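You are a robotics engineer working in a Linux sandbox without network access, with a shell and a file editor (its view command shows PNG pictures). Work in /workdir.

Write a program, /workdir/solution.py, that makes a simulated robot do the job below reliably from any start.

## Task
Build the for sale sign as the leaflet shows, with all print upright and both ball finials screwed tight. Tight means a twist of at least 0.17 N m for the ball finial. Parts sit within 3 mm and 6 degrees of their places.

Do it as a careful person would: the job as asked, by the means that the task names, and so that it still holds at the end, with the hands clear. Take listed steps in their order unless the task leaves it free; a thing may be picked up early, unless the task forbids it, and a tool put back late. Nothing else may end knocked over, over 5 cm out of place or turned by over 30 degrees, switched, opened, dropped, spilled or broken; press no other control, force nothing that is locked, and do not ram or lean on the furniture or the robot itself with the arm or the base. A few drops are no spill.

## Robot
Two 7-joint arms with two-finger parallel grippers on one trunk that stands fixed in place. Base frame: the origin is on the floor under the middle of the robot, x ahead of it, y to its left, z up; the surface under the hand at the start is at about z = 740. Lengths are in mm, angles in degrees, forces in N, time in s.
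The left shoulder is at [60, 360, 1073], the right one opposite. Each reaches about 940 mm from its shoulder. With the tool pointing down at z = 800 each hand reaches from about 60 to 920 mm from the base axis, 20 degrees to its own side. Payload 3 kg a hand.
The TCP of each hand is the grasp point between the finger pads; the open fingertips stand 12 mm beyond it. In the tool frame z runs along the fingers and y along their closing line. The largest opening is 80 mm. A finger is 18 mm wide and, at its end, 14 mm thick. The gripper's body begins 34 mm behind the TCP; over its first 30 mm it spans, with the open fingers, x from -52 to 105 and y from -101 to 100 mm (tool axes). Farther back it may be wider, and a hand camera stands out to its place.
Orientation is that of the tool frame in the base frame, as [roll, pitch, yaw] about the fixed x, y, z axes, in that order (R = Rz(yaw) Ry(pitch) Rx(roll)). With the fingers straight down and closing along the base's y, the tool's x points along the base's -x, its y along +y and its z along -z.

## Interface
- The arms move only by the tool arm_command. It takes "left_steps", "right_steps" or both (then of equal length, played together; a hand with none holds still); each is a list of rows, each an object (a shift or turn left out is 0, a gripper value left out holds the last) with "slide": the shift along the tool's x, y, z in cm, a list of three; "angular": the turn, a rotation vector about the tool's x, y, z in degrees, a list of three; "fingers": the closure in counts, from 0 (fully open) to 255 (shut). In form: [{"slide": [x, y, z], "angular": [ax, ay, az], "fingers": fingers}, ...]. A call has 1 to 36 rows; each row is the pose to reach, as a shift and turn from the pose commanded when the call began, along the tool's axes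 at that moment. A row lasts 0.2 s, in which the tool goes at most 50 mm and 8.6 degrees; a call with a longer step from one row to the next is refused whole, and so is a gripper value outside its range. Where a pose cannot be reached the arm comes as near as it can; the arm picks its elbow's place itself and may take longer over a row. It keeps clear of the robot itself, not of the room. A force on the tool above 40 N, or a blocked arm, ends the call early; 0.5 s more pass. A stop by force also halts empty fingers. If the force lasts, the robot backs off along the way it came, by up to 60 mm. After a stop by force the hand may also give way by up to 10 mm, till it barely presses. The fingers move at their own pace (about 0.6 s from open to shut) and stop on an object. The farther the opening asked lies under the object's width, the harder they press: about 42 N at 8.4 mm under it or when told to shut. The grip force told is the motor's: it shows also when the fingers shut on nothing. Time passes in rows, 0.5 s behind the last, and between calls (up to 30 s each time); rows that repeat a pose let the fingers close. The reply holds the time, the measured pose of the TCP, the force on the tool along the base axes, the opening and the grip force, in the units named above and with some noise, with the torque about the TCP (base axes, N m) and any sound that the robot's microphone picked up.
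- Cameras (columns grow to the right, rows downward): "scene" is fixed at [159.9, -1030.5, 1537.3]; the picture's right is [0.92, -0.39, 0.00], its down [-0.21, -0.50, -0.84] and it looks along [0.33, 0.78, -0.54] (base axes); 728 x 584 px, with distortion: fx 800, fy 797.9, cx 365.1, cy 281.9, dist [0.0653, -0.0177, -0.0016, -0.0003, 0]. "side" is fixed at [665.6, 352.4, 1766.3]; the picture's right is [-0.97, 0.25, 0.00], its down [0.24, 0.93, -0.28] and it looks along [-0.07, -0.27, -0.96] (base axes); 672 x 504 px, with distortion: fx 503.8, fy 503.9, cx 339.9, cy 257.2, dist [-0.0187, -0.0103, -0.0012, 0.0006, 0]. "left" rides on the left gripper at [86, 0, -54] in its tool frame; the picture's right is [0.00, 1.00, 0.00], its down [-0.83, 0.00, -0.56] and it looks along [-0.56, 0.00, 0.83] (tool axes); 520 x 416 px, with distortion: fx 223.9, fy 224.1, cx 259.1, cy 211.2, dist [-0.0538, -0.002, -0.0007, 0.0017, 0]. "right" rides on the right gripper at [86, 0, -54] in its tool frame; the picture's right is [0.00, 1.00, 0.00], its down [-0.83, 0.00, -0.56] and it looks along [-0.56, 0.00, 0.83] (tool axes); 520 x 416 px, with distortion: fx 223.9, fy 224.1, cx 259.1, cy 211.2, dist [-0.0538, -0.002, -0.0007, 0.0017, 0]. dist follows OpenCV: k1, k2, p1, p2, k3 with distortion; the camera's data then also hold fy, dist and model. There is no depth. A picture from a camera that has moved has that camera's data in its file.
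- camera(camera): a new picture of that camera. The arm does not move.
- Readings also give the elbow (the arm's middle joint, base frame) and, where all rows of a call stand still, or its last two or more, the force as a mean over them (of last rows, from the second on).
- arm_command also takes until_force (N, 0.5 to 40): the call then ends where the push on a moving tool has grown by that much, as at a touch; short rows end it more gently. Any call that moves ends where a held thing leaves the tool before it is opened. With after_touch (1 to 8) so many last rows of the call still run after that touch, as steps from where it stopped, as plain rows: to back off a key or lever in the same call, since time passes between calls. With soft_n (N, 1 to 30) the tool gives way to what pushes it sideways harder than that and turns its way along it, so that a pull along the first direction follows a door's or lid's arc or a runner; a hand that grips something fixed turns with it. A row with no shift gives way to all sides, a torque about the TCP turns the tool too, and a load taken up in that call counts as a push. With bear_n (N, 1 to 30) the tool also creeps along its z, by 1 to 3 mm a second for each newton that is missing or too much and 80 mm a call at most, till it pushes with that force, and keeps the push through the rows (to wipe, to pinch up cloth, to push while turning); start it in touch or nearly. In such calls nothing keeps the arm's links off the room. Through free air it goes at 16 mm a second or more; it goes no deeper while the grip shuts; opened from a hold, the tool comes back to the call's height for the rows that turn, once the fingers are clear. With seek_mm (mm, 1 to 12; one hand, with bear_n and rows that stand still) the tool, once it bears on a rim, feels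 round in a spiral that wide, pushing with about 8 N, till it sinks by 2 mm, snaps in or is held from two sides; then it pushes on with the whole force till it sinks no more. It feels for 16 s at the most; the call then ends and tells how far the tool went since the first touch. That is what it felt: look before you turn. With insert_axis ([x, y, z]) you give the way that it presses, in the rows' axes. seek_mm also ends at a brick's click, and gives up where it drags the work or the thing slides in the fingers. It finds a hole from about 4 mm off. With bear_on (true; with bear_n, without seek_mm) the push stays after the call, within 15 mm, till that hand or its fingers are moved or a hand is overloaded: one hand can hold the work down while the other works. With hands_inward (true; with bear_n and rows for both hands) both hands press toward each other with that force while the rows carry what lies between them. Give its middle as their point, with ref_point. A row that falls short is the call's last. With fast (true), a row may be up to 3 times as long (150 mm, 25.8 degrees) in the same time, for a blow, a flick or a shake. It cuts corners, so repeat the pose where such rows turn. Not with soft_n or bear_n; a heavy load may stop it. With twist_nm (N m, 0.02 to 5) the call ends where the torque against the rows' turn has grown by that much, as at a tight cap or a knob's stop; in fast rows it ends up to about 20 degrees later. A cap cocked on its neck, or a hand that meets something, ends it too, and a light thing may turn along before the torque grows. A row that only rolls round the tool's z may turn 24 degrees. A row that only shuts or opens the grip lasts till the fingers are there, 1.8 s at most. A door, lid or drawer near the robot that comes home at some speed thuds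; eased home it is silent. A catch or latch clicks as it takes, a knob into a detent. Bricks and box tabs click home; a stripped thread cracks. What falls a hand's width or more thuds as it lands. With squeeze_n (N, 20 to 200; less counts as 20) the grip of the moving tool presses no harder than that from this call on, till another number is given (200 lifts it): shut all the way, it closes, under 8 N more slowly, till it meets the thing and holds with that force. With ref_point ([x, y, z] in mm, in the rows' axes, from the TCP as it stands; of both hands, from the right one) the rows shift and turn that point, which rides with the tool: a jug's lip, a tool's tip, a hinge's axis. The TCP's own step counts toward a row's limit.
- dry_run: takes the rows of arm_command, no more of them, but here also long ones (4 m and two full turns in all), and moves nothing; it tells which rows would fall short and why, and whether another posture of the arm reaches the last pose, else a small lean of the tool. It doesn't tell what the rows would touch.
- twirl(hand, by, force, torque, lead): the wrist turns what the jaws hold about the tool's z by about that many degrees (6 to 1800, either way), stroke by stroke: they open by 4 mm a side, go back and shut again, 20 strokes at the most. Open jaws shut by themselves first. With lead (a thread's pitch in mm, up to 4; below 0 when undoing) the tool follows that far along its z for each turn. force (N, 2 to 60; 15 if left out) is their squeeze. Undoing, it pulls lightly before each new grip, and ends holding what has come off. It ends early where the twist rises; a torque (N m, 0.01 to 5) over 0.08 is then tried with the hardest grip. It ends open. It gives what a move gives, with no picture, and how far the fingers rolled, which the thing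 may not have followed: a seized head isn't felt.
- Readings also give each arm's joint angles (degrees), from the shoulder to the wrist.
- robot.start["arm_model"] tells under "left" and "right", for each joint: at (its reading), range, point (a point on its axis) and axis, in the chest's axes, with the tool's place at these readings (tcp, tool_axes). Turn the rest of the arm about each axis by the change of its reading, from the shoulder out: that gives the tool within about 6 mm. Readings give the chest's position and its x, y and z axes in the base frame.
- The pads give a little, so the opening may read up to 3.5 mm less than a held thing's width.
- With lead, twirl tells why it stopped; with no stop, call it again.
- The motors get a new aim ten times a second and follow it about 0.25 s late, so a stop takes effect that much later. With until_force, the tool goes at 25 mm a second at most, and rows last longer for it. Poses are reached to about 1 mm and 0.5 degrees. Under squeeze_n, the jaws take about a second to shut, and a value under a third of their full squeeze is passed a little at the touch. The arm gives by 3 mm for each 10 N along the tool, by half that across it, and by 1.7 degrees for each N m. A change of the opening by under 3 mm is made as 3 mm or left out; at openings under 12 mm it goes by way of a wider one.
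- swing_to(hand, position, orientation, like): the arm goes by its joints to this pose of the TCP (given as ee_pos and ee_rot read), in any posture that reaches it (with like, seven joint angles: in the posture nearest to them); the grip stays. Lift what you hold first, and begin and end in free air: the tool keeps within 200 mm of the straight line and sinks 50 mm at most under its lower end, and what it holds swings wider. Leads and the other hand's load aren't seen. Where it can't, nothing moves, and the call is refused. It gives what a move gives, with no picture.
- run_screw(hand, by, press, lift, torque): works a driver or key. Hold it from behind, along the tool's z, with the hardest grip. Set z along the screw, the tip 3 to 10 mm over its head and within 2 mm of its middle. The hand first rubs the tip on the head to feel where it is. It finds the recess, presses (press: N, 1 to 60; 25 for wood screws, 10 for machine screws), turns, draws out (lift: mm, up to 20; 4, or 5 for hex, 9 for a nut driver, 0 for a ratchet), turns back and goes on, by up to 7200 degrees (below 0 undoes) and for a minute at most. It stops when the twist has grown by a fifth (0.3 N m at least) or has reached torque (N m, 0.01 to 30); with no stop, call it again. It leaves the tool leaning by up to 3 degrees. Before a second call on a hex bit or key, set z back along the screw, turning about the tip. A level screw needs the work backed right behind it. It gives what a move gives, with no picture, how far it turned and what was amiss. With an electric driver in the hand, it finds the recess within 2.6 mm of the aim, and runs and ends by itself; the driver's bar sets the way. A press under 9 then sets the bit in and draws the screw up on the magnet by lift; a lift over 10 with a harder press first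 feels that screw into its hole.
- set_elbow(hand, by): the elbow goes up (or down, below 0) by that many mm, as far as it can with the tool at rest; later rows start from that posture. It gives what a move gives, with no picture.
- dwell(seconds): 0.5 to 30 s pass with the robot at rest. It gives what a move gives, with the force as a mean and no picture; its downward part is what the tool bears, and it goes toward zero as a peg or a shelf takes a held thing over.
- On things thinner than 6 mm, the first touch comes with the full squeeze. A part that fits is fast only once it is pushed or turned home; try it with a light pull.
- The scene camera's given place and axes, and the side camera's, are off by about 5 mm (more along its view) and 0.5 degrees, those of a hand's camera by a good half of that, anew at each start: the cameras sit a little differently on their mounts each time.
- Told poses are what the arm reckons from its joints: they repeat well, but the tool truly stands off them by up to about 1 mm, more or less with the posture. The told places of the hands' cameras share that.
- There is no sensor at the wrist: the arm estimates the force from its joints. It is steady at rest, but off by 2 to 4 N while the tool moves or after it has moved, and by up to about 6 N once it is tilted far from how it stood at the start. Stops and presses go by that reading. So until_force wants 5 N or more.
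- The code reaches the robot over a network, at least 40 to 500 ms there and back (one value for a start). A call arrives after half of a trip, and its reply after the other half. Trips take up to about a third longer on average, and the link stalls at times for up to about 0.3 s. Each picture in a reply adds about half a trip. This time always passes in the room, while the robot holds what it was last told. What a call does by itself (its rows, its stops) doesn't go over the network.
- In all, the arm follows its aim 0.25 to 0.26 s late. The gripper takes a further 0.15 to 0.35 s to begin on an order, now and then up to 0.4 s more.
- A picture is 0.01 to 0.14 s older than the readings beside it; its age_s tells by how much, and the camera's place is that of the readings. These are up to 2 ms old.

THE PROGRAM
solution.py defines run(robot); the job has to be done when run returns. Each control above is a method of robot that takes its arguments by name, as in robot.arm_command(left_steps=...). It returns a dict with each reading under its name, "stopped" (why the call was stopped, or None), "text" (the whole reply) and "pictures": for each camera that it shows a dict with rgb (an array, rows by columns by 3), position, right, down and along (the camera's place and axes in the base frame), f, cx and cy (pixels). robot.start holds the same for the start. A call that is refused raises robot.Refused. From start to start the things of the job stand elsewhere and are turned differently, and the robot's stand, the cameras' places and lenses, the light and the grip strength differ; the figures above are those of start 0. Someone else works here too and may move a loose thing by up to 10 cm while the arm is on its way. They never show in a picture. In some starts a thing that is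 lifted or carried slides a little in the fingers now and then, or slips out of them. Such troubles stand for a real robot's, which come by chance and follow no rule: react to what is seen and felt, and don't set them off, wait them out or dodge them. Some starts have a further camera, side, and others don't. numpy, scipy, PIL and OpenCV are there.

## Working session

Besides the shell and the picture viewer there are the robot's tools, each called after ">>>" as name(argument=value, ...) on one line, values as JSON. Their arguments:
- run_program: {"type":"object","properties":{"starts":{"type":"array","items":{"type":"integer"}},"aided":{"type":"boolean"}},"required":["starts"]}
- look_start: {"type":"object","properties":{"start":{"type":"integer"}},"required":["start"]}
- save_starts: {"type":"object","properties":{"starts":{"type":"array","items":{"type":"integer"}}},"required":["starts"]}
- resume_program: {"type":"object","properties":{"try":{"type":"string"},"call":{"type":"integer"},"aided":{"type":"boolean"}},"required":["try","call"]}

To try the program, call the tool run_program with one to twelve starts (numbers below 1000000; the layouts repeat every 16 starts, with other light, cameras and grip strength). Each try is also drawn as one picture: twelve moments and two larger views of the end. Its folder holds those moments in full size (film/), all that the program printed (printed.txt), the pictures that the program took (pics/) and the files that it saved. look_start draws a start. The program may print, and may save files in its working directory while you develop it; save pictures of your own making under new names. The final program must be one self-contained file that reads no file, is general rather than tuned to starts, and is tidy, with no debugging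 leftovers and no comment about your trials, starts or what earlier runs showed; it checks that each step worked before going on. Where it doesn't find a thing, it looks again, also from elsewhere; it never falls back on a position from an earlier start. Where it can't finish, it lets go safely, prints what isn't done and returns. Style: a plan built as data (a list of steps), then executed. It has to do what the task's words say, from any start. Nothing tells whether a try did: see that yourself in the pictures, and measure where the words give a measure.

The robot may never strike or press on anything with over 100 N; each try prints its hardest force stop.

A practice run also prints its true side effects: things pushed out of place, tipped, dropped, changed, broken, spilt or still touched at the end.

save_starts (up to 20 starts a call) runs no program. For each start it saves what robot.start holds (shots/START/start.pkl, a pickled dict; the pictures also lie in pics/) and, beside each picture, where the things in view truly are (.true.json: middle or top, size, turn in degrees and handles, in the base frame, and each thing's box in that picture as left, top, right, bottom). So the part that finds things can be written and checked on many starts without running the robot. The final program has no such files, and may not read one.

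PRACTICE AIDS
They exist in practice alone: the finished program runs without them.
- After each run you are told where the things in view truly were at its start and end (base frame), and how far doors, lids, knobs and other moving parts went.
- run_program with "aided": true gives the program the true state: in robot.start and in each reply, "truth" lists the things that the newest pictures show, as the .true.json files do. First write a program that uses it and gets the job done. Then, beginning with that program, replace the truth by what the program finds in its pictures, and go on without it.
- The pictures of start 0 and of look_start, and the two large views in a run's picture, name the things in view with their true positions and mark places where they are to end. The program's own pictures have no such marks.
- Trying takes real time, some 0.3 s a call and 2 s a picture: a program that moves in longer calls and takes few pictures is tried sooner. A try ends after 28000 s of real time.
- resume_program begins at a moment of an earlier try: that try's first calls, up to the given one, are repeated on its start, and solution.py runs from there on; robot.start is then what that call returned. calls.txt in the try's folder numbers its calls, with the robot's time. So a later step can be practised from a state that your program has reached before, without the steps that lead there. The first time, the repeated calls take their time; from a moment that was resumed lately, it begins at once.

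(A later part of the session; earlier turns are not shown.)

```bash
cd /workdir && cat src/a_head.py src/c_parts.py src/g_arm.py
```

```text
"""Builds the for sale sign of the leaflet with two arms and their hand cameras.

Lengths are in mm and angles in degrees. A pose is a 4 x 4 matrix.
"""
import contextlib
import copy
import functools
import itertools
from collections import Counter, namedtuple

import cv2
import numpy as np
from scipy import ndimage
from scipy.spatial.transform import Rotation

UP = np.array([0.0, 0.0, 1.0])
TABLE = 740.0


class Trouble(Exception):
    """A step did not work out."""


class Hitch(Trouble):
    """A way has to be planned anew, though nothing on the table has changed."""


class Lost(Exception):
    """The work cannot go on."""


# ---------------------------------------------------------------- poses

def turn(axis, angle):
    """Rotation matrices about x, y or z for an angle or an array of angles."""
    angle = np.radians(angle)
    k = "xyz".index(axis)
    i, j = (k + 1) % 3, (k + 2) % 3
    rot = np.zeros(np.shape(angle) + (3, 3))
    rot[..., k, k] = 1
    rot[..., i, i] = rot[..., j, j] = np.cos(angle)
    rot[..., j, i] = np.sin(angle)
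    rot[..., i, j] = -np.sin(angle)
    return rot


def pose(at=(0, 0, 0), rot=np.eye(3)):
    at = np.asarray(at, float)
    out = np.zeros(np.broadcast_shapes(at.shape[:-1], rot.shape[:-2]) + (4, 4))
    out[..., :3, :3], out[..., :3, 3], out[..., 3, 3] = rot, at, 1
    return out


def flat(x, y, z, yaw=0.0):
    return pose((x, y, z), turn("z", yaw))


def moved(frame, shift):
    return pose(shift) @ frame


def carry(frame, points):
    return np.asarray(points, float) @ frame[:3, :3].T + frame[:3, 3]


def rotvec(rot):
    return Rotation.from_matrix(rot).as_rotvec(degrees=True)


def spun(vector):
    return Rotation.from_rotvec(vector, degrees=True).as_matrix()


def yaw_of(frame):
    return np.degrees(np.arctan2(frame[1, 0], frame[0, 0]))


def wrapped(angle):
    return (angle + 180.0) % 360.0 - 180.0


def unit(vector):
    return vector / np.maximum(np.linalg.norm(vector, axis=-1, keepdims=True), 1e-9)


def between(a, b, part):
    """The pose that lies this part of the way from a to b."""
    rot = a[:3, :3] @ spun(part * rotvec(a[:3, :3].T @ b[:3, :3]))
    return pose(a[:3, 3] + part * (b[:3, 3] - a[:3, 3]), rot)


def apart(a, b):
    """Distance and angle between two poses."""
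    return np.linalg.norm(a[:3, 3] - b[:3, 3]), np.linalg.norm(rotvec(a[:3, :3].T @ b[:3, :3]))


def alike(poses, other):
    """Which poses are much the same as another."""
    close = np.linalg.norm(poses[..., :3, 3] - other[:3, 3], axis=-1) < 9
    return close & ((poses[..., :3, :3] * other[:3, :3]).sum((-2, -1)) > 2.9)


def pointing(yaw, lean=0.0):
    """Tool pointing down, camera looking along yaw, the fingers leaning that way by lean."""
    return turn("z", yaw) @ turn("y", 180.0 - np.asarray(lean, float))


inv = np.linalg.inv


# ---------------------------------------------------------------- boxes
# A box is a pose whose three axes are scaled to its half sizes.

CORNERS = np.array(list(itertools.product((-1.0, 1.0), repeat=3)))


def box(x, y, z):
    low, high = np.array([x, y, z], float).T
    return pose((low + high) / 2, np.diag((high - low) / 2))


def block(size, x=0.0, y=0.0):
    return pose((x, y, size[2] / 2), np.diag(size) / 2)


def bounds(boxes):
    half = abs(boxes[..., :3, :3]).sum(-1)
    return boxes[..., :3, 3] - half, boxes[..., :3, 3] + half


def clearance(groups, obstacles, enough=10.0):
    """The least gap between each group of boxes and the obstacles, counted up to enough."""
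    movers = groups.reshape(-1, 4, 4)
    (low, high), (floor, ceiling) = bounds(movers), bounds(obstacles)
    near = np.ones((len(movers), len(obstacles)), bool)
    for k in range(3):
        near &= (low[:, None, k] < ceiling[:, k] + enough) & (high[:, None, k] > floor[:, k] - enough)
    pairs, least = np.argwhere(near), np.full(len(groups), enough)
    for i, j in (pairs[first:first + 4000].T for first in range(0, len(pairs), 4000)):
        a, b = movers[i, :3], obstacles[j, :3]
        edges_a, edges_b = a[..., :3].swapaxes(1, 2), b[..., :3].swapaxes(1, 2)
        crossed = np.cross(edges_a[:, :, None], edges_b[:, None] + 1e-4).reshape(-1, 9, 3)
        axes = unit(np.concatenate([edges_a, edges_b, crossed], 1))
        spans = abs(axes @ np.concatenate([a[..., :3], b[..., :3], b[..., 3:] - a[..., 3:]], 2))
        np.minimum.at(least, i // groups.shape[1], (spans[..., 6] - spans[..., :6].sum(-1)).max(1))
    return least


def crossings(eye, ways, boxes):
    """After how much of each way a ray from the eye is in each of the boxes; inf if it misses it."""
    into = inv(boxes)
    start = np.einsum("bij,...j->...bi", into[:, :3, :3], eye) + into[:, :3, 3]
    way = np.einsum("bij,...j->...bi", into[:, :3, :3], ways) + 1e-9
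    one, other = (-1 - start) / way, (1 - start) / way
    enters = np.minimum(one, other).max(-1).clip(0)
    return np.where(enters < np.maximum(one, other).min(-1), enters, np.inf)


def hidden(eye, points, boxes):
    """Which points lie in or behind any of the boxes."""
    return (crossings(eye, points - eye, boxes) < 1).any(-1)


def distances(points, boxes):
    """From each point to each box."""
    half = np.linalg.norm(boxes[:, :3, :3], axis=1)
    local = np.einsum("...ki,kij->...kj", points[..., None, :] - boxes[:, :3, 3], boxes[:, :3, :3] / half[:, None])
    return np.linalg.norm(np.maximum(abs(local) - half, 0), axis=-1)


NO_BOXES = np.zeros((0, 4, 4))
TABLE_TOP = box((200, 1400), (-1500, 1500), (TABLE - 300, TABLE))

# The gripper's body, its camera and the last link in the tool frame, with a margin.
HAND = np.array([
    box((-23, 23), (-104, 104), (-56, -32)),
    box((-33, 33), (-107, 107), (-126, -56)),
    box((-54, -20), (-20, 20), (-87, -42)),
    pose((93.5, 0, -65), turn("y", -34)) @ box((-15, 15), (-15, 15), (-15, 15)),
    pose((56, 0, -83), turn("y", -20)) @ box((-32, 32), (-7, 7), (-7, 7)),
    box((-26, 26), (-94, 94), (-155, -126)),
    box((-47, 47), (-26, 26), (-185, -107)),
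    box((-36, 36), (-47, 47), (-185, -107)),
])
LENS = np.array([86.0, 0.0, -54.0])
FINGER = np.array([box((-9, 9), (0, 14), (-5, 12)), box((-10, 10), (0, 21), (-13, -5)), box((-11, 11), (0, 27), (-34, -13))])

# The wrist and the forearm of the right arm as balls: x, y, z and radius.
WRIST_BALLS = np.array([(0, -20, 0, 52), (0, 20, 0, 52), (-44, 0, -5, 56), (-88, 0, 15, 50), (-88, 0, -45, 52)], float)
FOREARM_BALLS = np.array([(0, 55, 0, 54), (0, 85, 0, 50), (0, 78, -45, 46), (0, 72, -90, 42), (0, 68, -135, 42),
                          (0, 45, -180, 52), (0, 15, -220, 62), (0, 0, -270, 62), (0, 0, -330, 62)], float)


def hand_boxes(opening):
    """The hand with its fingers at one opening or at each of an array of openings."""
    shift = np.multiply.outer(opening, (0, 0.5, 0))
    finger = pose(shift)[..., None, :, :] @ FINGER
    body = np.broadcast_to(HAND, np.shape(opening) + HAND.shape)
    return np.concatenate([finger, flat(0, 0, 0, 180) @ finger, body], -3)


def link_balls(chain, joints):
    """The forearm and the wrist in each of an array of postures: the balls' middles and their radii."""
    _, fore, wrist, _ = chain.frames(joints)
    middles = [(balls[:, :3] * (1, chain.sign[0], 1)) @ link[:, :3, :3].swapaxes(1, 2) + link[:, None, :3, 3]
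               for link, balls in ((fore, FOREARM_BALLS), (wrist, WRIST_BALLS))]
    return np.concatenate(middles, 1), np.r_[FOREARM_BALLS[:, 3], WRIST_BALLS[:, 3]]


def link_boxes(chain, joints):
    """The forearm and the wrist in one posture, as a box round each ball."""
    middles, radii = link_balls(chain, joints[None])
    return pose(middles[0], 0.85 * radii[:, None, None] * np.eye(3))


def link_clearance(chain, joints, obstacles, enough=30.0):
    middles, radii = link_balls(chain, joints)
    tall = obstacles[bounds(obstacles)[1][:, 2] > (middles[..., 2] - radii).min(initial=np.inf) - enough]
    return (distances(middles, tall) - radii[:, None]).min((1, 2), initial=enough)


# ---------------------------------------------------------------- the things

def ring(diameter, z, x=0.0, y=0.0, corners=16):
    angle = (np.arange(corners) + 0.5) * 2 * np.pi / corners
    return np.c_[x + diameter / 2 * np.cos(angle), y + diameter / 2 * np.sin(angle), np.full(corners, z)]


def frame(length, width, z, x=0.0, y=0.0):
    return np.array([(x + i * length / 2, y + j * width / 2, z) for i, j in ((-1, -1), (1, -1), (1, 1), (-1, 1))])


def ball(diameter, z):
    return np.vstack([ring(diameter * np.cos(a), z + diameter / 2 * np.sin(a)) for a in np.radians(np.arange(-80, 81, 20))])


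def lathe(*rings):
    """A round solid through rings, each given by its diameter and height."""
    return np.vstack([ring(diameter, z) for diameter, z in rings])


# Ink: a band on both x faces, on both y faces or on the top (z), by which a part's way up can be told.
# It is `length` long across the face, reaches from `low` to `high` on it, and is lighter by `shade`.
Ink = namedtuple("Ink", "face length low high shade")


class Kind:
    """A kind of thing, upright with its origin in the middle of its foot.

    turns: in how many turns about its z it is the same. solids: its convex pieces as corner points.
    marks: the rims of its holes. neck: how far up it is gripped. stands: whether it stands safely on the bare table.
    shiny: whether it mirrors other colours. extra: the boxes of what juts out of it. tip: how its point below the foot looks.
    """

    def __init__(self, size, colour, turns=2, solids=None, marks=(), ink=(), extra=(), tip=None, neck=None, stands=True,
                 shiny=False):
        self.size, self.colour, self.marks, self.ink = np.array(size, float), colour, marks, ink
        self.round = turns > 4
        self.turns = pose(rot=turn("z", np.arange(turns) * 360 / turns))
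        self.boxes = np.array([block(size), *extra])
        self.solids = solids or [carry(self.boxes[0], CORNERS)]
        self.neck, self.stands, self.shiny, self.tip = neck or size[2], stands, shiny, tip
        self.centre = pose(self.boxes[0, :3, 3])

    def resting(self, rot, x=0.0, y=0.0, z=TABLE):
        """The pose in which it lies on a surface at height z, turned by rot, with its middle over x, y."""
        low, high = bounds(pose(rot=rot) @ self.boxes[0])
        return pose((x - (low[0] + high[0]) / 2, y - (low[1] + high[1]) / 2, z - low[2]), rot)


RODS = (-88, 88)
TILE_SLOTS = {"green tile": -128, "teal tile": -78, "orange tile": -28}
KINDS = {
    "base": Kind((320, 130, 24), "black", turns=1,
                 marks=[frame(42.6, 6.6, 24, x, -40) for x in TILE_SLOTS.values()]
                 + [frame(25.2, 25.2, 24, x, 40) for x in RODS]
                 + [frame(100.4, 24.9, 24, 58, -40), ring(11.6, 24, 138, -40, 8)]),
    "rod": Kind((8, 8, 158), "grey", turns=24, solids=[lathe((8, 0), (8, 158))]),
    "rack": Kind((185, 220, 20), "wood"),
    "stand": Kind((170, 70, 28), "wood"),
    "leaflet": Kind((420, 2, 297), "white", extra=[box((-210, 210), (-145, -1), (0, 297))]),
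    "post": Kind((24, 24, 133), "white", ink=[Ink("x", 5, 0, 133, -0.3)]),
    "strip": Kind((160, 4, 32), "yellow", ink=[Ink("y", 114, 15, 26, -0.3)], stands=False),
    "panel": Kind((160, 4, 92), "navy", ink=[Ink("y", 94, 18, 42, 0.5), Ink("y", 28, 48, 74, 0.5)], stands=False),
    "rail": Kind((212, 26, 14), "white", ink=[Ink("z", 101, -2.5, 2.5, -0.5)],
                 marks=[frame(101, 5, 14)] + [ring(9.2, 14, x, 0, 8) for x in RODS]),
    "finial": Kind((24, 24, 39), "gold", turns=24, solids=[lathe((24, 0), (24, 16)), ball(23, 27.5)], neck=22),
    "plate": Kind((100, 4, 38), "red", ink=[Ink("y", 86, 17, 28, 0.3)], stands=False),
    **{name: Kind((42, 6, 46), name.split()[0], ink=[Ink("y", 32, 14, 22, 0.25), Ink("y", 26, 27, 39, 0.25)], stands=False)
       for name in TILE_SLOTS},
    "holder": Kind((99, 24, 34), "grey", ink=[Ink("z", 93, -9, 9, -0.3)], marks=[frame(93, 18, 34)], shiny=True),
    "pack": Kind((89, 15, 51), "white", ink=[Ink("y", 89, 44, 49, -0.8)]),
    "pen": Kind((11, 11, 89), "navy", turns=24, solids=[lathe((10.5, 0), (11, 19), (9, 86.5), (6, 88.5))], stands=False,
                extra=[box((-5, 5), (-5, 5), (-31, 0))],
                tip=Kind((8, 8, 31), "grey", turns=24, solids=[lathe((8, 0), (2, -31))], shiny=True)),
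}

LEAFLET_LEAN = 29.0

# Where things are kept: the holder and the height of their foot in it; and the places that each holder has.
KEPT = {"post": ("stand", 10), "pen": ("stand", 37),
        **{name: ("rack", 6) for name in ("strip", "panel", "plate", *TILE_SLOTS)}}
PLACES = {"stand": [(-60, 0), (0, 0), (60, 0)],
          "rack": [(0, -30), (0, 30)] + [(x, y) for x in (-60, 0, 60) for y in (-90, 90)]}


class Thing:
    """One thing on the table. Its pose is None while it is not known where it is."""

    def __init__(self, name, at=None, fitted=False):
        self.name, self.kind, self.pose = name, KINDS[name], at
        self.holder = None          # the rack or stand that it is kept in
        self.fitted = fitted        # whether it belongs to the sign by now
        self.steps = ()             # the steps of the plan that are done with it

    def boxes(self):
        return self.pose @ self.kind.boxes

    def middle(self):
        return self.boxes()[0, :3, 3]


def shift_along(things, holder, at):
    """Gives the base, the rack or the stand a new pose, together with all that it holds."""
    motion = at @ inv(holder.pose)
    for thing in things:
        if thing.pose is not None and (thing is holder or thing.holder is holder or thing.fitted and holder.fitted):
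            thing.pose = motion @ thing.pose


# ---------------------------------------------------------------- the plan

# Fit: a part goes down into its seat (in the frame of the sign's base), the last `depth` mm of the way guided.
# Where the hand cannot follow it all the way, it may slide the last `slide` mm by itself.
# With `feel`, the hand feels round for the hole; other parts would turn in the fingers if it did.
Fit = namedtuple("Fit", "part seat depth slide feel", defaults=[0, False])
# Screw: the part that the step before has set on is turned down to its seat till it is tight.
Screw = namedtuple("Screw", "part seat")

PLAN = [
    Fit("post", (88, 40, 16), 158, feel=True),
    Fit("post", (-88, 40, 16), 158, feel=True),
    Fit("strip", (0, 40, 24), 125, slide=60),
    Fit("panel", (0, 40, 56), 93, slide=24),
    Fit("rail", (0, 40, 149), 25),
    Fit("finial", (88, 40, 170.5), 3.5, feel=True),
    Screw("finial", (88, 40, 163)),
    Fit("finial", (-88, 40, 170.5), 3.5, feel=True),
    Screw("finial", (-88, 40, 163)),
    Fit("plate", (0, 40, 155), 8),
    Fit("orange tile", (TILE_SLOTS["orange tile"], -40, 12), 12, slide=7),
    Fit("teal tile", (TILE_SLOTS["teal tile"], -40, 12), 12, slide=7),
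    Fit("green tile", (TILE_SLOTS["green tile"], -40, 12), 12, slide=7),
    Fit("holder", (58, -40, 16), 8),
    Fit("pack", (58, -40, 21.5), 28.5),
    Fit("pen", (138, -40, 35), 20, feel=True),
]


def pending(things):
    """The steps of the plan that are not done yet."""
    return [step for step in PLAN if not any(step in thing.steps for thing in things)]



# ---------------------------------------------------------------- the arms

THREAD = 1.25           # mm a turn


def counts(opening):
    return int(round(255 * (1 - opening / 80)))


def line(start, end, step=40.0):
    """Poses from start to end, no more than step apart."""
    length, angle = apart(start, end)
    rows = int(max(length / step, angle / min(8, step))) + 1
    return [between(start, end, row / rows) for row in range(1, rows + 1)]


class Arm:
    """One arm with its last readings. `aim` is the pose that it was told to hold."""

    def __init__(self, robot, side):
        self.robot, self.side, self.chain = robot, side, Chain(robot.start, side)
        self.width = None       # of the part in its fingers
        self.note(robot.start)

    def note(self, reply, path=None):
        """Takes in the reply to a move along a path; tells whether the hand got to its end."""
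        rot = Rotation.from_euler("xyz", reply[self.side + "_ee_rot"], degrees=True)
        self.at, self.stopped = pose(reply[self.side + "_ee_pos"], rot.as_matrix()), reply["stopped"]
        self.joints, self.opening = np.array(reply[self.side + "_joint angles"]), reply[self.side + "_opening"]
        arrived = bool(path) and not self.stopped and max(apart(path[-1], self.at)) < 4
        if path and "on the row's line" in reply["text"]:
            passed = np.array([at for a, b in zip([self.aim] + path, path) for at in [a] + line(a, b, 0.2)])
            self.aim = passed[np.linalg.norm(passed[:, :3, 3] - self.at[:3, 3], axis=1).argmin()]
        else:
            self.aim = path[-1] if arrived else self.at
        if self.width and ("left the tool" in reply["text"] or not self.pinches(self.width)):
            self.width = None
            raise Trouble(f"the part has slipped out of the {self.side} hand")
        return arrived

    def pinches(self, width):
        return max(width - 3.6, 1.5) < self.opening < width + 2

    def rows(self, path, opening=None):
        fingers = {} if opening is None else {"fingers": counts(opening)}
        return [{"slide": (step[:3, 3] / 10).round(4).tolist(), "angular": rotvec(step[:3, :3]).round(4).tolist(), **fingers}
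                for step in inv(self.aim) @ np.array(path)]

    def follow(self, path, opening=None, **options):
        """Moves along the poses; tells whether it got to the last."""
        return all(self.note(self.robot.arm_command(**{self.side + "_steps": self.rows(piece, opening)}, **options), piece)
                   for piece in (path[first:first + 36] for first in range(0, len(path), 36)))

    def go(self, target, step=40.0, **options):
        return self.follow(line(self.aim, target, step), **options)

    def lift(self, height, step=40.0, **options):
        return self.go(moved(self.aim, height * UP), step, **options)

    def ease_to(self, target):
        """Goes to a pose among the things, gently enough to stop at a touch."""
        if not self.go(target, until_force=14):
            raise Trouble(f"the {self.side} hand is stopped on its way")

    def land(self, target, run_up=6.0):
        """Comes down on a pose exactly, allowing for what the arm stands off its aim on such a way."""
        aim = target
        for _ in range(3):
            above = moved(aim, run_up * UP)
            if not self.follow(line(self.aim, above, 5) + line(above, aim, 2), until_force=8):
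                return
            error = target @ inv(self.at)
            if np.linalg.norm((target - self.at)[:2, 3]) < 0.3 and apart(target, self.at)[1] < 0.2:
                return
            aim = error @ aim

    def seek(self):
        """Feels round for a hole under the held part."""
        rows = self.rows([self.aim] * 2)
        self.note(self.robot.arm_command(**{self.side + "_steps": rows}, bear_n=8, seek_mm=2.5,
                                         insert_axis=(-self.aim[2, :3]).tolist()))

    def twirl(self, by, torque):
        """Screws down what lies between the fingers; tells whether its twist has risen to a torque."""
        reply = self.robot.twirl(hand=self.side, by=by, force=20, torque=torque, lead=THREAD)
        self.note(reply)
        return "rose to the torque" in reply["text"]

    def wring(self, start):
        """Gives a screwed-down part a last brisk stroke from a pose. The pads slip on it before the thread takes harm."""
        self.go(start, opening=45)
        self.follow([self.aim], 0, squeeze_n=30)
        self.follow([self.aim @ flat(0, 0, 0, angle) for angle in (23, 46, 69, 92)])
        self.follow([self.aim], 45, squeeze_n=200)

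    def grip(self, opening):
        self.width = None
        self.follow([self.aim], opening)

    def swing(self, target, joints=None, splits=3):
        """Goes to a pose high above the table by the joints, if need be in several stages."""
        joints = self.chain.solve(target[None])[0][0] if joints is None else joints
        angles = Rotation.from_matrix(target[:3, :3]).as_euler("xyz", degrees=True)
        try:
            return self.note(self.robot.swing_to(hand=self.side, position=target[:3, 3].tolist(),
                                                 orientation=angles.tolist(), like=joints.tolist()), [target])
        except self.robot.Refused:
            half = (self.joints + joints) / 2
            stage = self.chain.frames(half)[3]
            stage[2, 3] = max(stage[2, 3], TRANSIT)
            return splits > 0 and self.swing(stage, half, splits - 1) and self.swing(target, joints, splits - 1)

    def draw_back(self):
        """Goes straight toward its own side for a stretch; tells whether it got anywhere."""
        start, way = self.at, (np.array(self.own(420, 400, 0)) - self.at[:3, 3]) * (1, 1, 0)
        self.go(moved(self.aim, unit(way) * min(np.linalg.norm(way), 220)))
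        return apart(start, self.at)[0] > 20

    def hand(self):
        return self.at @ hand_boxes(self.opening)

    def boxes(self):
        return np.concatenate([self.hand(), link_boxes(self.chain, self.joints)])

    def own(self, x, y, z):
        """A place on this arm's side of the table."""
        return x, y * np.sign(self.chain.shoulder[1]), z


def together(arms, paths, opening=None, **options):
    """Moves both arms at once along paths of equal length; tells whether they got to the ends."""
    reply = arms[0].robot.arm_command(**{arm.side + "_steps": arm.rows(path, opening) for arm, path in zip(arms, paths)}, **options)
    return all([arm.note(reply, path) for arm, path in zip(arms, paths)])
```

```bash
cd /workdir && cat src/d_planner.py
```

```text
# ---------------------------------------------------------------- choosing grips and ways

TRANSIT = 1100.0        # height of the TCP while an arm swings
MEETING = (480.0, 0.0, 1150.0)      # where one hand gives a part to the other
STAND_OFF = 130.0       # from how far a hand comes straight at a part that the other holds
FINGER_ROOM = 5.0       # the least by which the fingers open wider than the part
REGRIP_COST = 25.0
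AWKWARD = 20.0          # a pick that costs more is made early, while there is room for it
LOOSE = ("rail", "holder", "pack", "finial")

Grips = namedtuple("Grips", "tools width cost bearing zone")
Site = namedtuple("Site", "poses costs slide")
# Reach: an arm swings to its perch in the posture `joints`, and goes on straight over `hover` to `tool`.
Reach = namedtuple("Reach", "cost part tool hover perch joints")
Choice = namedtuple("Choice", "cost side grip width reach")
# Move: where a held part goes next: to its "seat", to the "table", or to the other "hand", the taker.
Move = namedtuple("Move", "cost goal reach taker", defaults=[None])


def some(grips, index):
    return Grips(*(values[index] for values in grips))


def grip_spots(low, high, size):
    """Places for the TCP along one side of a face; in some the fingertips end just short of the far side."""
    middle = (low + high) / 2
    if high - low < 10:
        return middle + np.array([0, 3.5, -3.5, 12.6 - size / 2, size / 2 - 12.6])
    inset = np.array([d for d in (-5, -2, 1, 5, 10) if d < (high - low) / 2])
    offset = np.array([d for d in (-60, -40, -20, -10, 0, 10, 20, 40, 60) if abs(d) < (high - low) / 2 - 12 or d == 0])
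    return np.concatenate([low + inset, high - inset, middle + offset])


@functools.lru_cache(None)
def grips_of(kind):
    """All ways to pinch a kind of thing, as tool poses in its frame."""
    pad = np.array(list(itertools.product(np.linspace(-8, 8, 9), [0], np.linspace(-6, 11, 10))))
    found = []
    for k in [k for k in range(kind.round, 3) if kind.size[k] < 70]:
        low, high = bounds(kind.boxes[0])
        closing = np.eye(3)[k]
        low[k] = high[k] = (low[k] + high[k]) / 2
        if kind.round:
            low[:2], high[:2] = -3 * (1 - closing[:2]), 3 * (1 - closing[:2])
        if k < 2:
            high[2] = kind.neck
        spots = np.array(list(itertools.product(*([low[i]] if i == k else grip_spots(low[i], high[i], kind.size[i])
                                                  for i in range(3)))))
        zones = np.digitize((spots - (low + high) / 2) / kind.size, (-0.21, 0.21)) @ (1, 3, 9)
        most = np.prod(np.minimum(np.delete(high - low, k) / 19, 1))
        for bearing, (angle, flip) in enumerate(itertools.product(np.arange(0, 360, 7.5), (1, -1)), 100 * k):
            way = spun(closing * angle) @ np.roll(closing, 1)
            tools = pose(spots, np.c_[np.cross(flip * closing, way), flip * closing, way])
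            touch = pad @ tools[0, :3, :3].T + spots[:, None]
            hold = np.minimum(((touch > low - 1e-6) & (touch < high + 1e-6)).all(2).mean(1) / most, 1)
            cost = 8 * (1 - hold) ** 2 + np.linalg.norm(spots[:, :2], axis=1) / 25 + 4 * (k == 2)
            found += [(tools[i], kind.size[k], cost[i], bearing, zones[i]) for i in np.nonzero(hold > 0.33)[0]]
    grips = Grips(*map(np.array, zip(*found)))
    return some(grips, clearance(grips.tools[:, None] @ HAND, kind.boxes) > 1)


def shortlist(groups, cost, each):
    """Indices of the cheapest few in each group."""
    order = np.lexsort((cost, groups))
    order = order[np.isfinite(cost[order])]
    return order[np.arange(len(order)) - np.searchsorted(groups[order], groups[order]) < each]


def cheapest(ways):
    return min(filter(None, ways), key=lambda way: way.cost, default=None)


def unlike(choices, count):
    """The cheapest choices, leaving out those that are much like a cheaper one."""
    kept = []
    for choice in sorted(choices, key=lambda choice: choice.cost):
        if len(kept) < count and not any(other.side == choice.side and alike(other.grip, choice.grip) for other in kept):
            kept.append(choice)
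    return kept


def site_at(kind, at, slide=0.0):
    return Site(at @ kind.turns, np.zeros(len(kind.turns)), slide)


def site_of(part):
    """Where a part is to be picked. A board in the rack has play and may be leaned a little."""
    site = site_at(part.kind, part.pose)
    if part.name not in ("strip", "panel", "plate") or not part.holder:
        return site
    leans = np.array([0, -2.5, 2.5, -5, 5])
    poses = (site.poses[:, None] @ pose(rot=turn("x", leans))).reshape(-1, 4, 4)
    return site._replace(poses=poses, costs=np.tile(abs(leans) ** 2 / 2 + abs(leans), len(site.poses)))


def askew(part):
    """Wide grips on a lying round part, with a site at which it counts as turned a little."""
    grips, about = grips_of(part.kind), pose(part.middle())
    lying = part.kind.round and abs(part.pose[2, 2]) < 0.5
    grips = some(grips, (grips.width == part.kind.size[1]) & lying)
    poses = about @ pose(rot=turn("z", np.array([-35, -20, 0, 20, 35]))) @ inv(about) @ part.pose
    return grips._replace(width=np.full(len(grips.width), 45.0)), Site(poses, np.array([4, 1, 0, 1, 4]), 0.0)


def other_side(side):
    return "left" if side == "right" else "right"


def room_between(giver, takers):
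    """The gap between a hand on a part and each of the hands that might come for it, also while they part."""
    grips, widths = np.array([taker.grip for taker in takers]), np.array([taker.width for taker in takers])
    gaps = np.where(grips[:, :3, 2] @ giver.grip[:3, 2] < 0.4, 12.0, 0.0)
    for coming, going in ((0, 0), (25, 0), (0, 25), (55, 0), (0, 55)):
        live = np.nonzero(gaps > 2)[0]
        hands = (grips[live] @ pose((0, 0, -coming)))[:, None] @ hand_boxes(widths[live] + 14)
        held = giver.grip @ pose((0, 0, -going)) @ hand_boxes(giver.width + 14)
        gaps[live] = np.minimum(gaps[live], clearance(hands, held, 12.0))
    return gaps


def crowding(gaps):
    return np.where(gaps > 2, (12 - gaps) ** 2 / 20, np.inf)


class Planner:
    """Chooses arm, grip and way for each part, among the things as they are known."""

    def __init__(self, chains, things, clutter=NO_BOXES, shunned=()):
        self.chains, self.things, self.clutter = chains, things, clutter
        self.shunned = list(shunned)        # tool poses at which something has failed
        self.base = next(thing for thing in things if thing.name == "base")

    def obstacles(self, *but):
        known = [thing.boxes() for thing in self.things if thing.pose is not None and thing not in but]
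        return np.concatenate([TABLE_TOP[None], self.clutter, *known])

    def sign(self):
        return [thing for thing in self.things if thing.fitted]

    def sky(self):
        """A height above all the work."""
        tops = [bounds(thing.boxes())[1][0, 2] for thing in self.sign() if thing.pose is not None]
        return 12 + max(tops, default=TABLE)

    def seat(self, step):
        return site_at(KINDS[step.part], self.base.pose @ pose(step.seat), step.slide)

    def spare(self, name):
        return [thing for thing in self.things if thing.name == name and not thing.fitted]

    # ---- one hand at one site

    def hand_room(self, part, grips, site, least=0.4):
        """For each grip and each pose of the site: the cost for the hand, and the lowest tool pose it may take."""
        tools = site.poses @ grips.tools[:, None]
        cost = np.full(tools.shape[:2], np.inf)
        g, s = np.nonzero((abs(tools[..., 2, 1]) < (0.14 if part.kind.round else 1)) & (tools[..., 2, 2] < -0.42))
        obstacles = self.obstacles(part)
        for lift in np.linspace(0, site.slide, 9 if site.slide else 1):
            raised = moved(tools[g, s], (0, 0, lift))
            gap = clearance(raised[:, None] @ hand_boxes(grips.width[g] + FINGER_ROOM), obstacles, 5.0)
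            free = gap > (least if lift == site.slide else 0.4)
            tilt = np.degrees(np.arccos(-raised[free, 2, 2].clip(-1, 1)))
            slid = 12 * (lift / site.slide) ** 2 if site.slide else 0
            cost[g[free], s[free]] = site.costs[s[free]] + (tilt / 35) ** 2 + (5 - gap[free]) ** 2 / 6 + slid
            tools[g[free], s[free]] = raised[free]
            g, s = g[~free], s[~free]
        return cost + 10 * sum(alike(tools, failed) for failed in self.shunned), tools

    def stretch(self, side, tools):
        slack = self.chains[side].slack(tools)
        return np.where(slack > 3, np.maximum(0, 30 - slack) ** 2 / 100, np.inf)

    def perches(self, side, hovers):
        """Poses high above the hover poses, drawn in as far as the arm's reach needs."""
        chain = self.chains[side]
        perches = hovers.copy()
        perches[:, 2, 3] = np.maximum(TRANSIT, hovers[:, 2, 3] + 50)
        inward = unit((chain.shoulder - perches[:, :3, 3]) * (1, 1, 0))
        perches[:, :3, 3] += inward * np.clip(25 - chain.slack(perches), 0, 70)[:, None]
        return perches

    def arm_room(self, side, tools, ways, obstacles):
        """The strain of an arm that comes to the tool poses by ways (from near to far), and its posture at the farthest."""
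        chain = self.chains[side]
        joints, strain = chain.solve(tools)
        gap = link_clearance(chain, joints, obstacles)
        strain += np.where(gap > 6, (30 - gap) ** 2 / 50, np.inf)
        for farther in ways:
            ok = np.isfinite(strain)
            there, more = chain.solve(farther[ok], joints[ok])
            more[(abs(there - joints[ok]).max(1, initial=0) > 50) | (link_clearance(chain, there, obstacles) < 6)] = np.inf
            joints[ok], strain[ok] = there, np.maximum(strain[ok], more)
        return strain, joints

    def from_above(self, side, tools, hovers, obstacles):
        """The strain of an arm that comes down from its perch over the hover to the tool pose, with perch and posture."""
        perches = self.perches(side, hovers)
        strain, joints = self.arm_room(side, tools, (hovers, perches), obstacles)
        return strain, perches, joints

    def reaches(self, side, part, grips, site, cost, tools):
        """The best way for one arm to the site with each grip (None where it has none)."""
        cost = cost + self.stretch(side, tools)
        g, s = np.nonzero(np.isfinite(cost))
        low = tools[g, s]
        held = low @ inv(grips.tools[g])
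        foot = bounds(np.concatenate([held[:, None] @ part.kind.boxes, low[:, None] @ hand_boxes(0)], 1))[0][..., 2].min(1)
        hovers = pose(np.outer(np.maximum(self.sky() - foot, 20), UP)) @ low
        strain, perches, joints = self.from_above(side, low, hovers, self.obstacles(part))
        total = cost[g, s] + strain
        best = [None] * len(cost)
        for i in np.argsort(-total):
            if np.isfinite(total[i]):
                best[g[i]] = Reach(total[i], site.poses[s[i]], low[i], hovers[i], perches[i], joints[i])
        return best

    def ways(self, side, part, grips, site, least=0.4):
        return self.reaches(side, part, grips, site, *self.hand_room(part, grips, site, least))

    def choices(self, part, sites, grips=None, varied=False):
        """Promising grips with which an arm reaches all of the sites, each with its way to the first."""
        grips = grips or grips_of(part.kind)
        rooms = [self.hand_room(part, grips, site) for site in sites]
        found = []
        for side in self.chains:
            guess = grips.cost + sum((cost + self.stretch(side, tools)).min(1) for cost, tools in rooms)
            index = shortlist(27 * grips.bearing + grips.zone, guess, 1) if varied else shortlist(grips.bearing, guess, 3)
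            ways = [self.reaches(side, part, some(grips, index), site, cost[index], tools[index])
                    for site, (cost, tools) in zip(sites, rooms)]
            found += [Choice(grips.cost[i] + sum(way.cost for way in row), side, grips.tools[i], grips.width[i], row[0])
                      for i, row in zip(index, zip(*ways)) if all(row)]
        return found

    def with_grips(self, part, choices, site, least=0.4):
        """Each of the choices whose grip also serves at another site, with its way there."""
        for side in self.chains:
            own = [choice for choice in choices if choice.side == side]
            if own:
                grips = Grips(np.array([choice.grip for choice in own]), np.array([choice.width for choice in own]), 0, 0, 0)
                yield from ((choice, way) for choice, way in zip(own, self.ways(side, part, grips, site, least)) if way)

    def ease(self, part):
        """The cost of the easiest way to take a part."""
        return min((choice.reach.cost for choice in self.choices(part, [site_of(part)])), default=np.inf)

    def fetch(self, part):
        """A wide grip on a lying round part, and the pose to which it slides the part nearer; or None."""
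        grips, site = askew(part)
        found = []
        for choice, length in itertools.product(self.choices(part, [site], grips), (50, 25)):
            shift = length * unit((self.chains[choice.side].shoulder - part.middle()) * (1, 1, 0)) + UP
            end = moved(choice.reach.tool, shift)
            load = np.concatenate([end @ hand_boxes(50), moved(part.boxes(), shift)])
            if clearance(load[None], self.obstacles(part)[1:])[0] > 3:
                found.append((choice._replace(cost=choice.cost + 100 / length), end))
        return min(found, key=lambda way: way[0].cost, default=None)

    # ---- changing the grip

    def open_sites(self, part, rests, keep_free=NO_BOXES):
        """Sites on the bare table where a part may be set down, resting in one of some ways."""
        kind = part.kind
        obstacles = np.concatenate([self.obstacles(part)[1:], keep_free])
        spots = np.array(list(itertools.product(range(400, 761, 30), range(-450, 451, 30), [TABLE])))
        room = clearance(pose(spots)[:, None] @ block((2, 2, 100)), obstacles, kind.size.max() / 2 + 80)
        for y in (0, np.clip(part.pose[1, 3], -300, 300)):
            spot = spots[(room - np.linalg.norm(spots[:, :2] - (540, y), axis=1) / 5).argmax()]
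            room[np.linalg.norm(spots - spot, axis=1) < 100] = -np.inf
            for rest in rests:
                for yaw in np.arange(0, 360 if rest[2, 2] < 0.9 else 360 / len(kind.turns), 45):
                    at = kind.resting(turn("z", yaw) @ rest, *spot[:2])
                    if clearance((at @ kind.boxes)[None], obstacles, 25.0)[0] > 20:
                        yield site_at(kind, at)

    def relays(self, part, starts, later, goal, keep_free=NO_BOXES, detour=np.inf):
        """Starts with moves to the table from which a second grip, among the things as they will be, leads to the goal.

        detour: the cost of a place from which no single grip does.
        """
        twin = later.things[self.things.index(part)]
        ends = later.choices(twin, [goal])
        rests = [np.eye(3)] * part.kind.stands + [turn("y", 90)] * part.kind.round
< truncated lines 285-313 >
...OFF))
        taker = taker._replace(reach=Reach(0.0, at, take, back, back, postures[1][1][best]))
        return Move(REGRIP_COST + cost[best] + taker.cost, "hand", Reach(0.0, at, give, give, give, postures[0][0][best]), taker)

    def handovers(self, part, starts, goal):
        """Starts with moves to the other hand, from which the goal is reached in as few handovers as can be."""
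        turns, grips = part.kind.turns[::3 if part.kind.round else 2], grips_of(part.kind)
        ends = [end._replace(grip=spin @ end.grip) for end in self.choices(part, [goal], varied=True) for spin in turns]
        spare = [i for i in shortlist(27 * grips.bearing + grips.zone, grips.cost, 1) if grips.bearing[i] % 100 // 2 % 3 == 0]
        for _ in range(3):
            pairs = []
            for start in unlike(starts, 50):
                takers = [end for end in ends if end.side != start.side]
                extra = crowding(room_between(start, takers)) if takers else []
                pairs += [(start, taker) for taker in
                          unlike([end._replace(cost=end.cost + more) for end, more in zip(takers, extra) if more < np.inf], 3)]
            pairs.sort(key=lambda pair: pair[0].cost + pair[1].cost)
            found = list(itertools.islice(((start, move) for start, taker in pairs[:60]
                                           if (move := self.meeting(part, start, taker))), 6))
            if found or not ends:
                return found
            feeders = []
            for side in self.chains:
                mids = [Choice(grips.cost[i], other_side(side), grips.tools[i], grips.width[i], None) for i in spare]
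                rest = np.min([np.full(len(mids), np.inf)] + [end.cost + crowding(room_between(end, mids))
                                                              for end in unlike([e for e in ends if e.side == side], 12)], 0)
                feeders += [mid._replace(cost=mid.cost + REGRIP_COST + more) for mid, more in zip(mids, rest) if more < np.inf]
            ends = feeders
        return []

    def regrips(self, part, starts, goal):
        found = list(self.relays(part, starts, self, goal))
        return found if found and part.name == "finial" else found + self.handovers(part, starts, goal)

    # ---- whole ways

    def route(self, part, goal):
        """The best grip with which to take a part that has to go to a goal; or None."""
        found = self.choices(part, [site_of(part), goal])
        if not found or cheapest(found).cost > REGRIP_COST + 10:
            starts = self.choices(part, [site_of(part)], varied=True)
            found += [start._replace(cost=start.cost + move.cost) for start, move in self.regrips(part, starts, goal)]
        return cheapest(found)

    def onward(self, part, held, goal):
        """The next move for a part that an arm holds; or None."""
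        found = [Move(way.cost, "seat", way) for _, way in self.with_grips(part, [held], goal, -1.5)]
        if not found or found[0].cost > REGRIP_COST + 25:
            found += [move for _, move in self.regrips(part, [held], goal)]
        return cheapest(found)

    def put_away(self, part, held):
        """A move that lays a held part on the table in any way; or None."""
        rests = [turn("x", 90), turn("x", -90), turn("y", 90), turn("y", -90)] + [np.eye(3), turn("x", 180)] * (not part.kind.tip)
        return cheapest(Move(way.cost + (site.poses[0] @ part.kind.centre)[2, 3] - TABLE, "table", way)
                        for site in self.open_sites(part, rests) for _, way in self.with_grips(part, [held], site, -1.5))

    def upright_reach(self, part, at, height):
        """Side and way for a hand that comes straight down on a part, with room to turn round its axis."""
        tools = at @ pose((0, 0, height), pointing(np.arange(0, 360, 15.0)))
        found = []
        for side, chain in self.chains.items():
            hovers = moved(tools, (0, 0, 45))
            strain, perches, joints = self.from_above(side, tools, hovers, self.obstacles(part))
            cost = strain + self.stretch(side, tools) + ((joints[:, 6] - (chain.low[6] + chain.high[6]) / 2) / 60) ** 2
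            i = cost.argmin()
            found.append((side, Reach(cost[i], at, tools[i], hovers[i], perches[i], joints[i])))
        return min(found, key=lambda way: way[1].cost)

    # ---- places to look from

    def lookouts(self, side, points, distance, dip, blinds, busy=NO_BOXES, facing=None):
        """Ways for a hand to places from which its camera sees some points, the best first; each well apart from the others.

        It should look from about a distance and dip, and if asked along a line. blinds hide the view. busy: the other arm.
        """
        grid = itertools.product(range(0, 360, 15), (-25, -12, 0, 12, 25), range(0, 360, 45), (0.85, 1.0, 1.25, 1.55))
        yaw, steeper, roll, farther = np.array(list(grid), float).T
        sights = pointing(yaw, 90 - dip - steeper)
        eyes = points.mean(0) - sights[..., 2] * distance * farther[:, None]
        rots = sights @ turn("z", roll) @ turn("y", 25)
        tools = pose(eyes - rots @ LENS, rots)
        cost = self.stretch(side, tools) + (steeper / 15) ** 2 + 6 * abs(farther - 0.95) + 2 * (1 + rots[:, 2, 2]) ** 2
        if facing is not None:
            cost += (np.degrees(np.arccos(abs(sights[..., 2] @ facing).clip(0, 1))) / 28) ** 2
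        live = np.nonzero((cost < 20) & (rots[:, 2, 2] < 0.3))[0]
        hovers = tools.copy()
        hovers[:, 2, 3] = np.maximum(tools[:, 2, 3], TRANSIT - 50)
        obstacles = np.concatenate([self.obstacles(), busy])
        for part in (0.0, 0.35, 0.7, 1.0):
            on_the_way = tools[live] + part * (self.perches(side, hovers[live]) - tools[live])
            live = live[clearance(on_the_way[:, None] @ hand_boxes(80), obstacles, 30.0) > 28]
        unseen = hidden(eyes[live, None], points, blinds).mean(1)
        cost[live] += np.where(unseen < 0.65, 12 * unseen, np.inf)
        live = live[shortlist(yaw[live], cost[live], 25)]
        strain, perches, joints = self.from_above(side, tools[live], hovers[live], obstacles)
        cost = cost[live] + strain + 10 * sum(alike(tools[live], failed) for failed in self.shunned)
        while cost.min(initial=np.inf) < 40:
            i = cost.argmin()
            yield Reach(cost[i], None, tools[live[i]], hovers[live[i]], perches[i], joints[i])
            cost[sights[live, :, 2] @ sights[live[i], :, 2] > np.cos(np.radians(40))] = np.inf

    # ---- looking ahead

    def ahead(self, at, count, left=None):
        """The table as it will be with the base at this pose, once the first steps of the plan are done."""
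        later = Planner(self.chains, [copy.copy(thing) for thing in self.things], self.clutter, self.shunned)
        shift_along(later.things, later.base, at)
        for step in pending(self.things):
            if isinstance(step, Fit) and PLAN.index(step) < count:
                part = next(twin for thing, twin in zip(self.things, later.things)
                            if twin.name == step.part and not twin.fitted and thing is not left)
                part.pose, part.fitted, part.steps = at @ pose(step.seat), True, (step,)
        return later

    def sweep(self, goal):
        return np.array([between(self.base.pose, goal, part) for part in np.linspace(0, 1, 7)]) @ self.base.kind.boxes[0]

    def outlook(self, part, at):
        """The table as it will be when a part has its turn, with the base at this pose, and the part's seat."""
        step = [step for step in pending(self.things) if isinstance(step, Fit) and step.part == part.name][-1]
        later = self.ahead(at, PLAN.index(step), part)
        return later, later.seat(step)

    def loose(self):
        return [thing for thing in self.things if thing.name in LOOSE and not thing.fitted and thing.pose is not None]

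    def hemmed_in(self, at):
        """The loose parts that will be hard to get at when their turn comes, with the base at this pose."""
        laters = [(part, self.outlook(part, at)[0]) for part in self.loose()]
        return [part for part, later in laters if later.ease(later.things[self.things.index(part)]) > AWKWARD]

    def hauls(self, goal):
        """Ways for both hands, each on a rod, to slide the base to a pose; or None."""
        path = np.array([between(self.base.pose, goal, part) for part in np.linspace(0, 1, 4)])
        yaws, leans = np.array(list(itertools.product(range(0, 360, 15), (0, -20, -40, 20)))).T
        obstacles, pairs = self.obstacles(*self.sign()), []
        for rods in (RODS, RODS[::-1]):
            found = []
            for (side, chain), x in zip(self.chains.items(), rods):
                tools = path[:, None] @ pose((x, 40, 160), pointing(yaws, leans))
                hovers = moved(tools[0], (0, 0, 60))
                cost, perches, joints = self.from_above(side, tools[0], hovers, obstacles)
                pulls = unit(np.diff(tools[..., :3, 3], axis=0))
                slippery = 10 * (1 - (pulls * tools[1:, :, :3, 1]).sum(-1) ** 2).mean(0) + abs(leans) / 40
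                hands, postures = tools[:, :, None] @ hand_boxes(40), [joints]
                for tool, hand in zip(tools, hands):
                    now, strain = chain.solve(tool, postures[-1])
                    blocked = (clearance(hand, obstacles) < 5) | (abs(now - postures[-1]).max(1) > 50)
                    cost = np.where(blocked, np.inf, np.maximum(cost, strain + self.stretch(side, tool)))
                    postures.append(now)
                found.append([(Reach(cost[i] + slippery[i], goal, tools[0, i], hovers[i], perches[i], joints[i]),
                               hands[0, i], link_balls(chain, np.array(postures)[:, i]))
                              for i in np.argsort(cost + slippery)[:40] if cost[i] < 15])
            pairs += itertools.product(*found)
        for (left, hand, (a, radii)), (right, other, (b, _)) in sorted(pairs, key=lambda pair: pair[0][0].cost + pair[1][0].cost):
            links = np.linalg.norm(a[:, :, None] - b[:, None], axis=-1) - radii[:, None] - radii
            if links.min() > 50 and clearance(hand[None], other, 50.0)[0] > 40:
                return dict(zip(self.chains, (left, right)))
        return None


class Siting:
    """Finds the nearest place for the base at which the arms reach every seat."""

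    def __init__(self, planner):
        self.planner = planner
        self.loose = planner.loose()
        fixed = [thing for thing in planner.things if thing not in self.loose]
        self.fixed = Planner(planner.chains, fixed, planner.clutter).obstacles(*planner.sign())[1:]
        self.bare = planner.ahead(planner.base.pose, 0)
        for thing, twin in zip(planner.things, self.bare.things):
            twin.pose = twin.pose if thing in fixed else None
        self.tries = {count: self.worth_trying(count) for count, step in enumerate(PLAN) if isinstance(step, Fit)}
        self.tests = [functools.partial(self.seating, count) for count in range(len(PLAN))]
        for part in self.loose:
            if self.bare.ease(part) > AWKWARD:
                self.tests.append(functools.partial(self.taking, part, self.worth_taking(part)))

    def worth_trying(self, count):
        """Arms and grips for a step; the cost of each includes that of getting the part into the grip."""
        step, now = PLAN[count], self.planner
        later = now.ahead(now.base.pose, count)
        part = later.spare(step.part)[0]
        sign, grips = Planner(now.chains, later.sign()), grips_of(part.kind)
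        index = shortlist(grips.bearing, grips.cost + sign.hand_room(part, grips, sign.seat(step))[0].min(1), 1)
        price = 12.0 if part.holder and step.part != "strip" else 0.0
        regripped = [Choice(grips.cost[i] + price, side, grips.tools[i], grips.width[i], None)
                     for side in now.chains for i in index]
        direct = later.choices(part, [site_of(part)]) if price else []
        return [[choice._replace(cost=choice.cost - choice.reach.cost) for choice in direct], regripped]

    def worth_taking(self, part):
        """Choices and sites with which a loose part could be taken if the base and the posts were gone."""
        free = self.bare.ahead(moved(self.bare.base.pose, (0, 0, -500)), 2)
        return [(free.choices(part, [site], grips), site, price)
                for grips, site, price in ((grips_of(part.kind), site_of(part), 0.0), (*askew(part), 5.0))]

    def taking(self, part, tries, at):
        """The cost of taking a hemmed-in part before or after the posts are up."""
        laters = [self.bare.ahead(at, count) for count in (0, 2)]
        return min([100.0] + [price + way.cost for later in laters for choices, site, price in tries
                              for _, way in later.with_grips(part, choices, site)])

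    def seating(self, count, at):
        """The cost of a step of the plan."""
        step, later = PLAN[count], self.bare.ahead(at, count)
        if isinstance(step, Screw):
            return 2 * later.upright_reach(None, at @ pose(step.seat), 21)[1].cost
        part, cost = later.spare(step.part)[0], np.inf
        for choices in self.tries[count]:
            if choices and cost > 8 + cheapest(choices).cost:
                cost = min([cost] + [choice.cost + way.cost for choice, way in later.with_grips(part, choices, later.seat(step))])
        return cost

    def burden(self, at, limit):
        """How awkward the job is with the base at a pose; inf from the limit on."""
        total = 0.0
        for index, test in enumerate(self.tests):
            total += max(0.0, test(at) - 8)
            if total >= limit:
                self.tests.insert(0, self.tests.pop(index))
                return np.inf
        return total

    def best(self):
        """The pose for the base."""
        start = self.planner.base.pose
        best, least = start, min(self.burden(start, 200.0), 200.0)
        moves = np.array(list(itertools.product(range(-240, 61, 30), range(-180, 181, 30), range(-90, 91, 15))), float)
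        parts = np.linspace(0, 1, 7)[1:, None, None] * moves
        shifts = start[:3, 3] + parts * (1, 1, 0)
        paths = pose(shifts, turn("z", parts[..., 2]) @ start[:3, :3]).swapaxes(0, 1)
        sweeps = paths @ self.planner.base.kind.boxes[0]
        price = 35 + np.hypot(moves[:, 0], moves[:, 1]) / 15 + abs(moves[:, 2]) / 6
        for part in self.loose:
            price += 10 * (clearance(sweeps, part.boxes(), 20.0) < 15)
        price[clearance(sweeps, self.fixed, 15.0) < 12] = np.inf
        for index in np.argsort(price)[:500]:
            if price[index] >= least:
                break
            cost = price[index] + self.burden(paths[index, -1], least - price[index])
            if cost < least and self.planner.hauls(paths[index, -1]):
                best, least = paths[index, -1], cost
        return best
```

```bash
cd /workdir && sed -n 290,342p src/h_builder.py; cat dev/t_drag.py; cat hook.py; cat dev/build.sh
```

```text
            self.lose(part)
            raise Trouble(f"the fingers have missed the {part.name}")
        self.planner.shunned.pop()
        arm.width, part.holder = choice.width, None
        self.held, self.hold = part, choice._replace(cost=0.0, grip=choice.grip @ pose((inv(tool) @ arm.at)[:3, 3] * (1, 0, 1)))
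        self.rise(arm)

    def present(self, reach, height):
        """Brings the held part to a height over its place, with the other hand watching. Returns the arms that see it."""
        arm = self.use(self.hold.side)
        self.travel(arm, reach)
        over = moved(reach.part, height * UP) @ self.hold.grip
        high, later = max(moved(reach.hover, 25 * UP), over, key=lambda at: at[2, 3]), reach.tool @ inv(self.hold.grip)
        arm.go(high)
        if not arm.go(over, until_force=10):
            arm.lift(25)
        watchers = self.watch(later, 30)
        if watchers == [arm]:
            arm.go(moved(high, 30 * UP), until_force=10)
            watchers = self.watch(later, 20)
        return watchers

    def set_down(self, reach):
        """Sets the held part on the table."""
        part, arm = self.held, self.holding()
        self.gauge(self.present(reach, 25))
        arm.ease_to(moved(reach.part, 10 * UP) @ self.hold.grip)
        arm.lift(-16, 2, until_force=5)
        self.let_go()
        if not self.measure(part, reach.part):
            part.pose = reach.part
            self.lose(part)
            raise Trouble(f"the {part.name} has not stayed where it was set down")

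    def hand_over(self, reach, choice):
        """Gives the held part to the other hand."""
        part, giver, taker = self.held, self.use(self.hold.side), self.arms[choice.side]
        self.travel(giver, reach)
        self.gauge(self.watch(reach.part, 15))
        tool = part.pose @ choice.grip
        if room_between(self.hold, [choice])[0] < 0.5 or apart(tool, choice.reach.tool)[1] > 15:
            return
        back = tool @ pose((0, 0, -STAND_OFF))
        self.travel(taker, choice.reach._replace(perch=back, tool=reach.tool))
        self.planner.shunned.append(reach.tool)
        taker.grip(min(choice.width + 14, 80))
        taker.go(tool @ pose((0, 0, -70)), 20)
        grasped = taker.go(tool, until_force=8)
        if grasped:
            taker.grip(0)
        if not (grasped and taker.pinches(choice.width)):
            taker.grip(min(choice.width + 14, 80))
            taker.go(back, 15)
def run(robot):
    A={s:Arm(robot,s) for s in('left','right')}
    def tr(arm,name):
        r=robot.camera(camera=arm.side)
        return [(np.array(t['centre']),t['tilt'],t['yaw']) for t in r['truth'] if NAMES.get(t['name'])==name]
    def drag(arm,name,at,rot,shift,opening=0,turnby=0,**k):
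        arm.swing(pose((at[0],at[1],1000),rot));arm.grip(opening)
        arm.go(pose(at+(0,0,40),rot));a=tr(arm,name)
        arm.lift(-45,3,until_force=6);z=arm.at[2,3]
        if not k: arm.lift(-2)
        elif 'axis' in k: k.pop('axis');k['insert_axis']=(-arm.aim[2,:3]).tolist()
        end=moved(arm.aim,shift);end[:3,:3]=turn('z',turnby)@end[:3,:3]
        path=line(arm.aim,end,6);r=robot.arm_command(**{arm.side+'_steps':arm.rows([arm.aim]*2+path)},**k);arm.note(r)
        f=r[arm.side+'_wrist_force'];e=arm.at[:3,3].copy();arm.lift(50);b=tr(arm,name)
        print(name,shift,k,'touch',z,'end',e,f,r['stopped'],'moved',[(y[0]-x[0],y[1],y[2]-x[2]) for x,y in zip(a,b)])
        arm.lift(150);return b
    L,R=A['left'],A['right']
    R.swing(pose((400,-450,1100),pointing(-45)))
    b=drag(L,'rail',np.array([509,93,754.]),pointing(9),(-40,0,0),bear_n=8)
    b=drag(L,'rail',b[0][0]+(0,0,7),pointing(9,35),(-40,0,0),bear_n=8,axis=1)
    b=drag(L,'rail',b[0][0]+(0,0,7),pointing(9,35),(0,-60,0))
    # panel
    L.swing(pose((778,333,1050),pointing(89)));L.grip(30);L.go(pose((778,333,828),pointing(89)),20);L.grip(0);L.lift(150)
    L.go(pose((470,320,1000),pointing(89)));rot=turn('y',-25)@pointing(89);L.go(pose((450,320,840),rot));L.lift(-40,3,until_force=6);L.grip(60);L.lift(120)
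    b=tr(L,'panel');print(b)
    b=drag(L,'panel',b[0][0]+(0,0,2),pointing(0),(0,-40,0),80,bear_n=8)
    b=drag(L,'panel',b[0][0]+(0,0,2),pointing(0),(-30,0,0),80,30,bear_n=8)
    b=drag(L,'panel',b[0][0]+(0,0,2),pointing(0,30),(30,0,0),0)
    L.swing(pose((400,450,1100),pointing(45)))
    b=drag(R,'finial',np.array([499,-234,764.]),pointing(0,20),(-40,0,0))
#!/bin/bash
# build.sh [dev files...]
cd /workdir; cat src/*.py > solution.py; for f in "$@"; do cat dev/$f >> solution.py; done; python3 -m py_compile solution.py; wc -l solution.pycat: hook.py: No such file or directory
```

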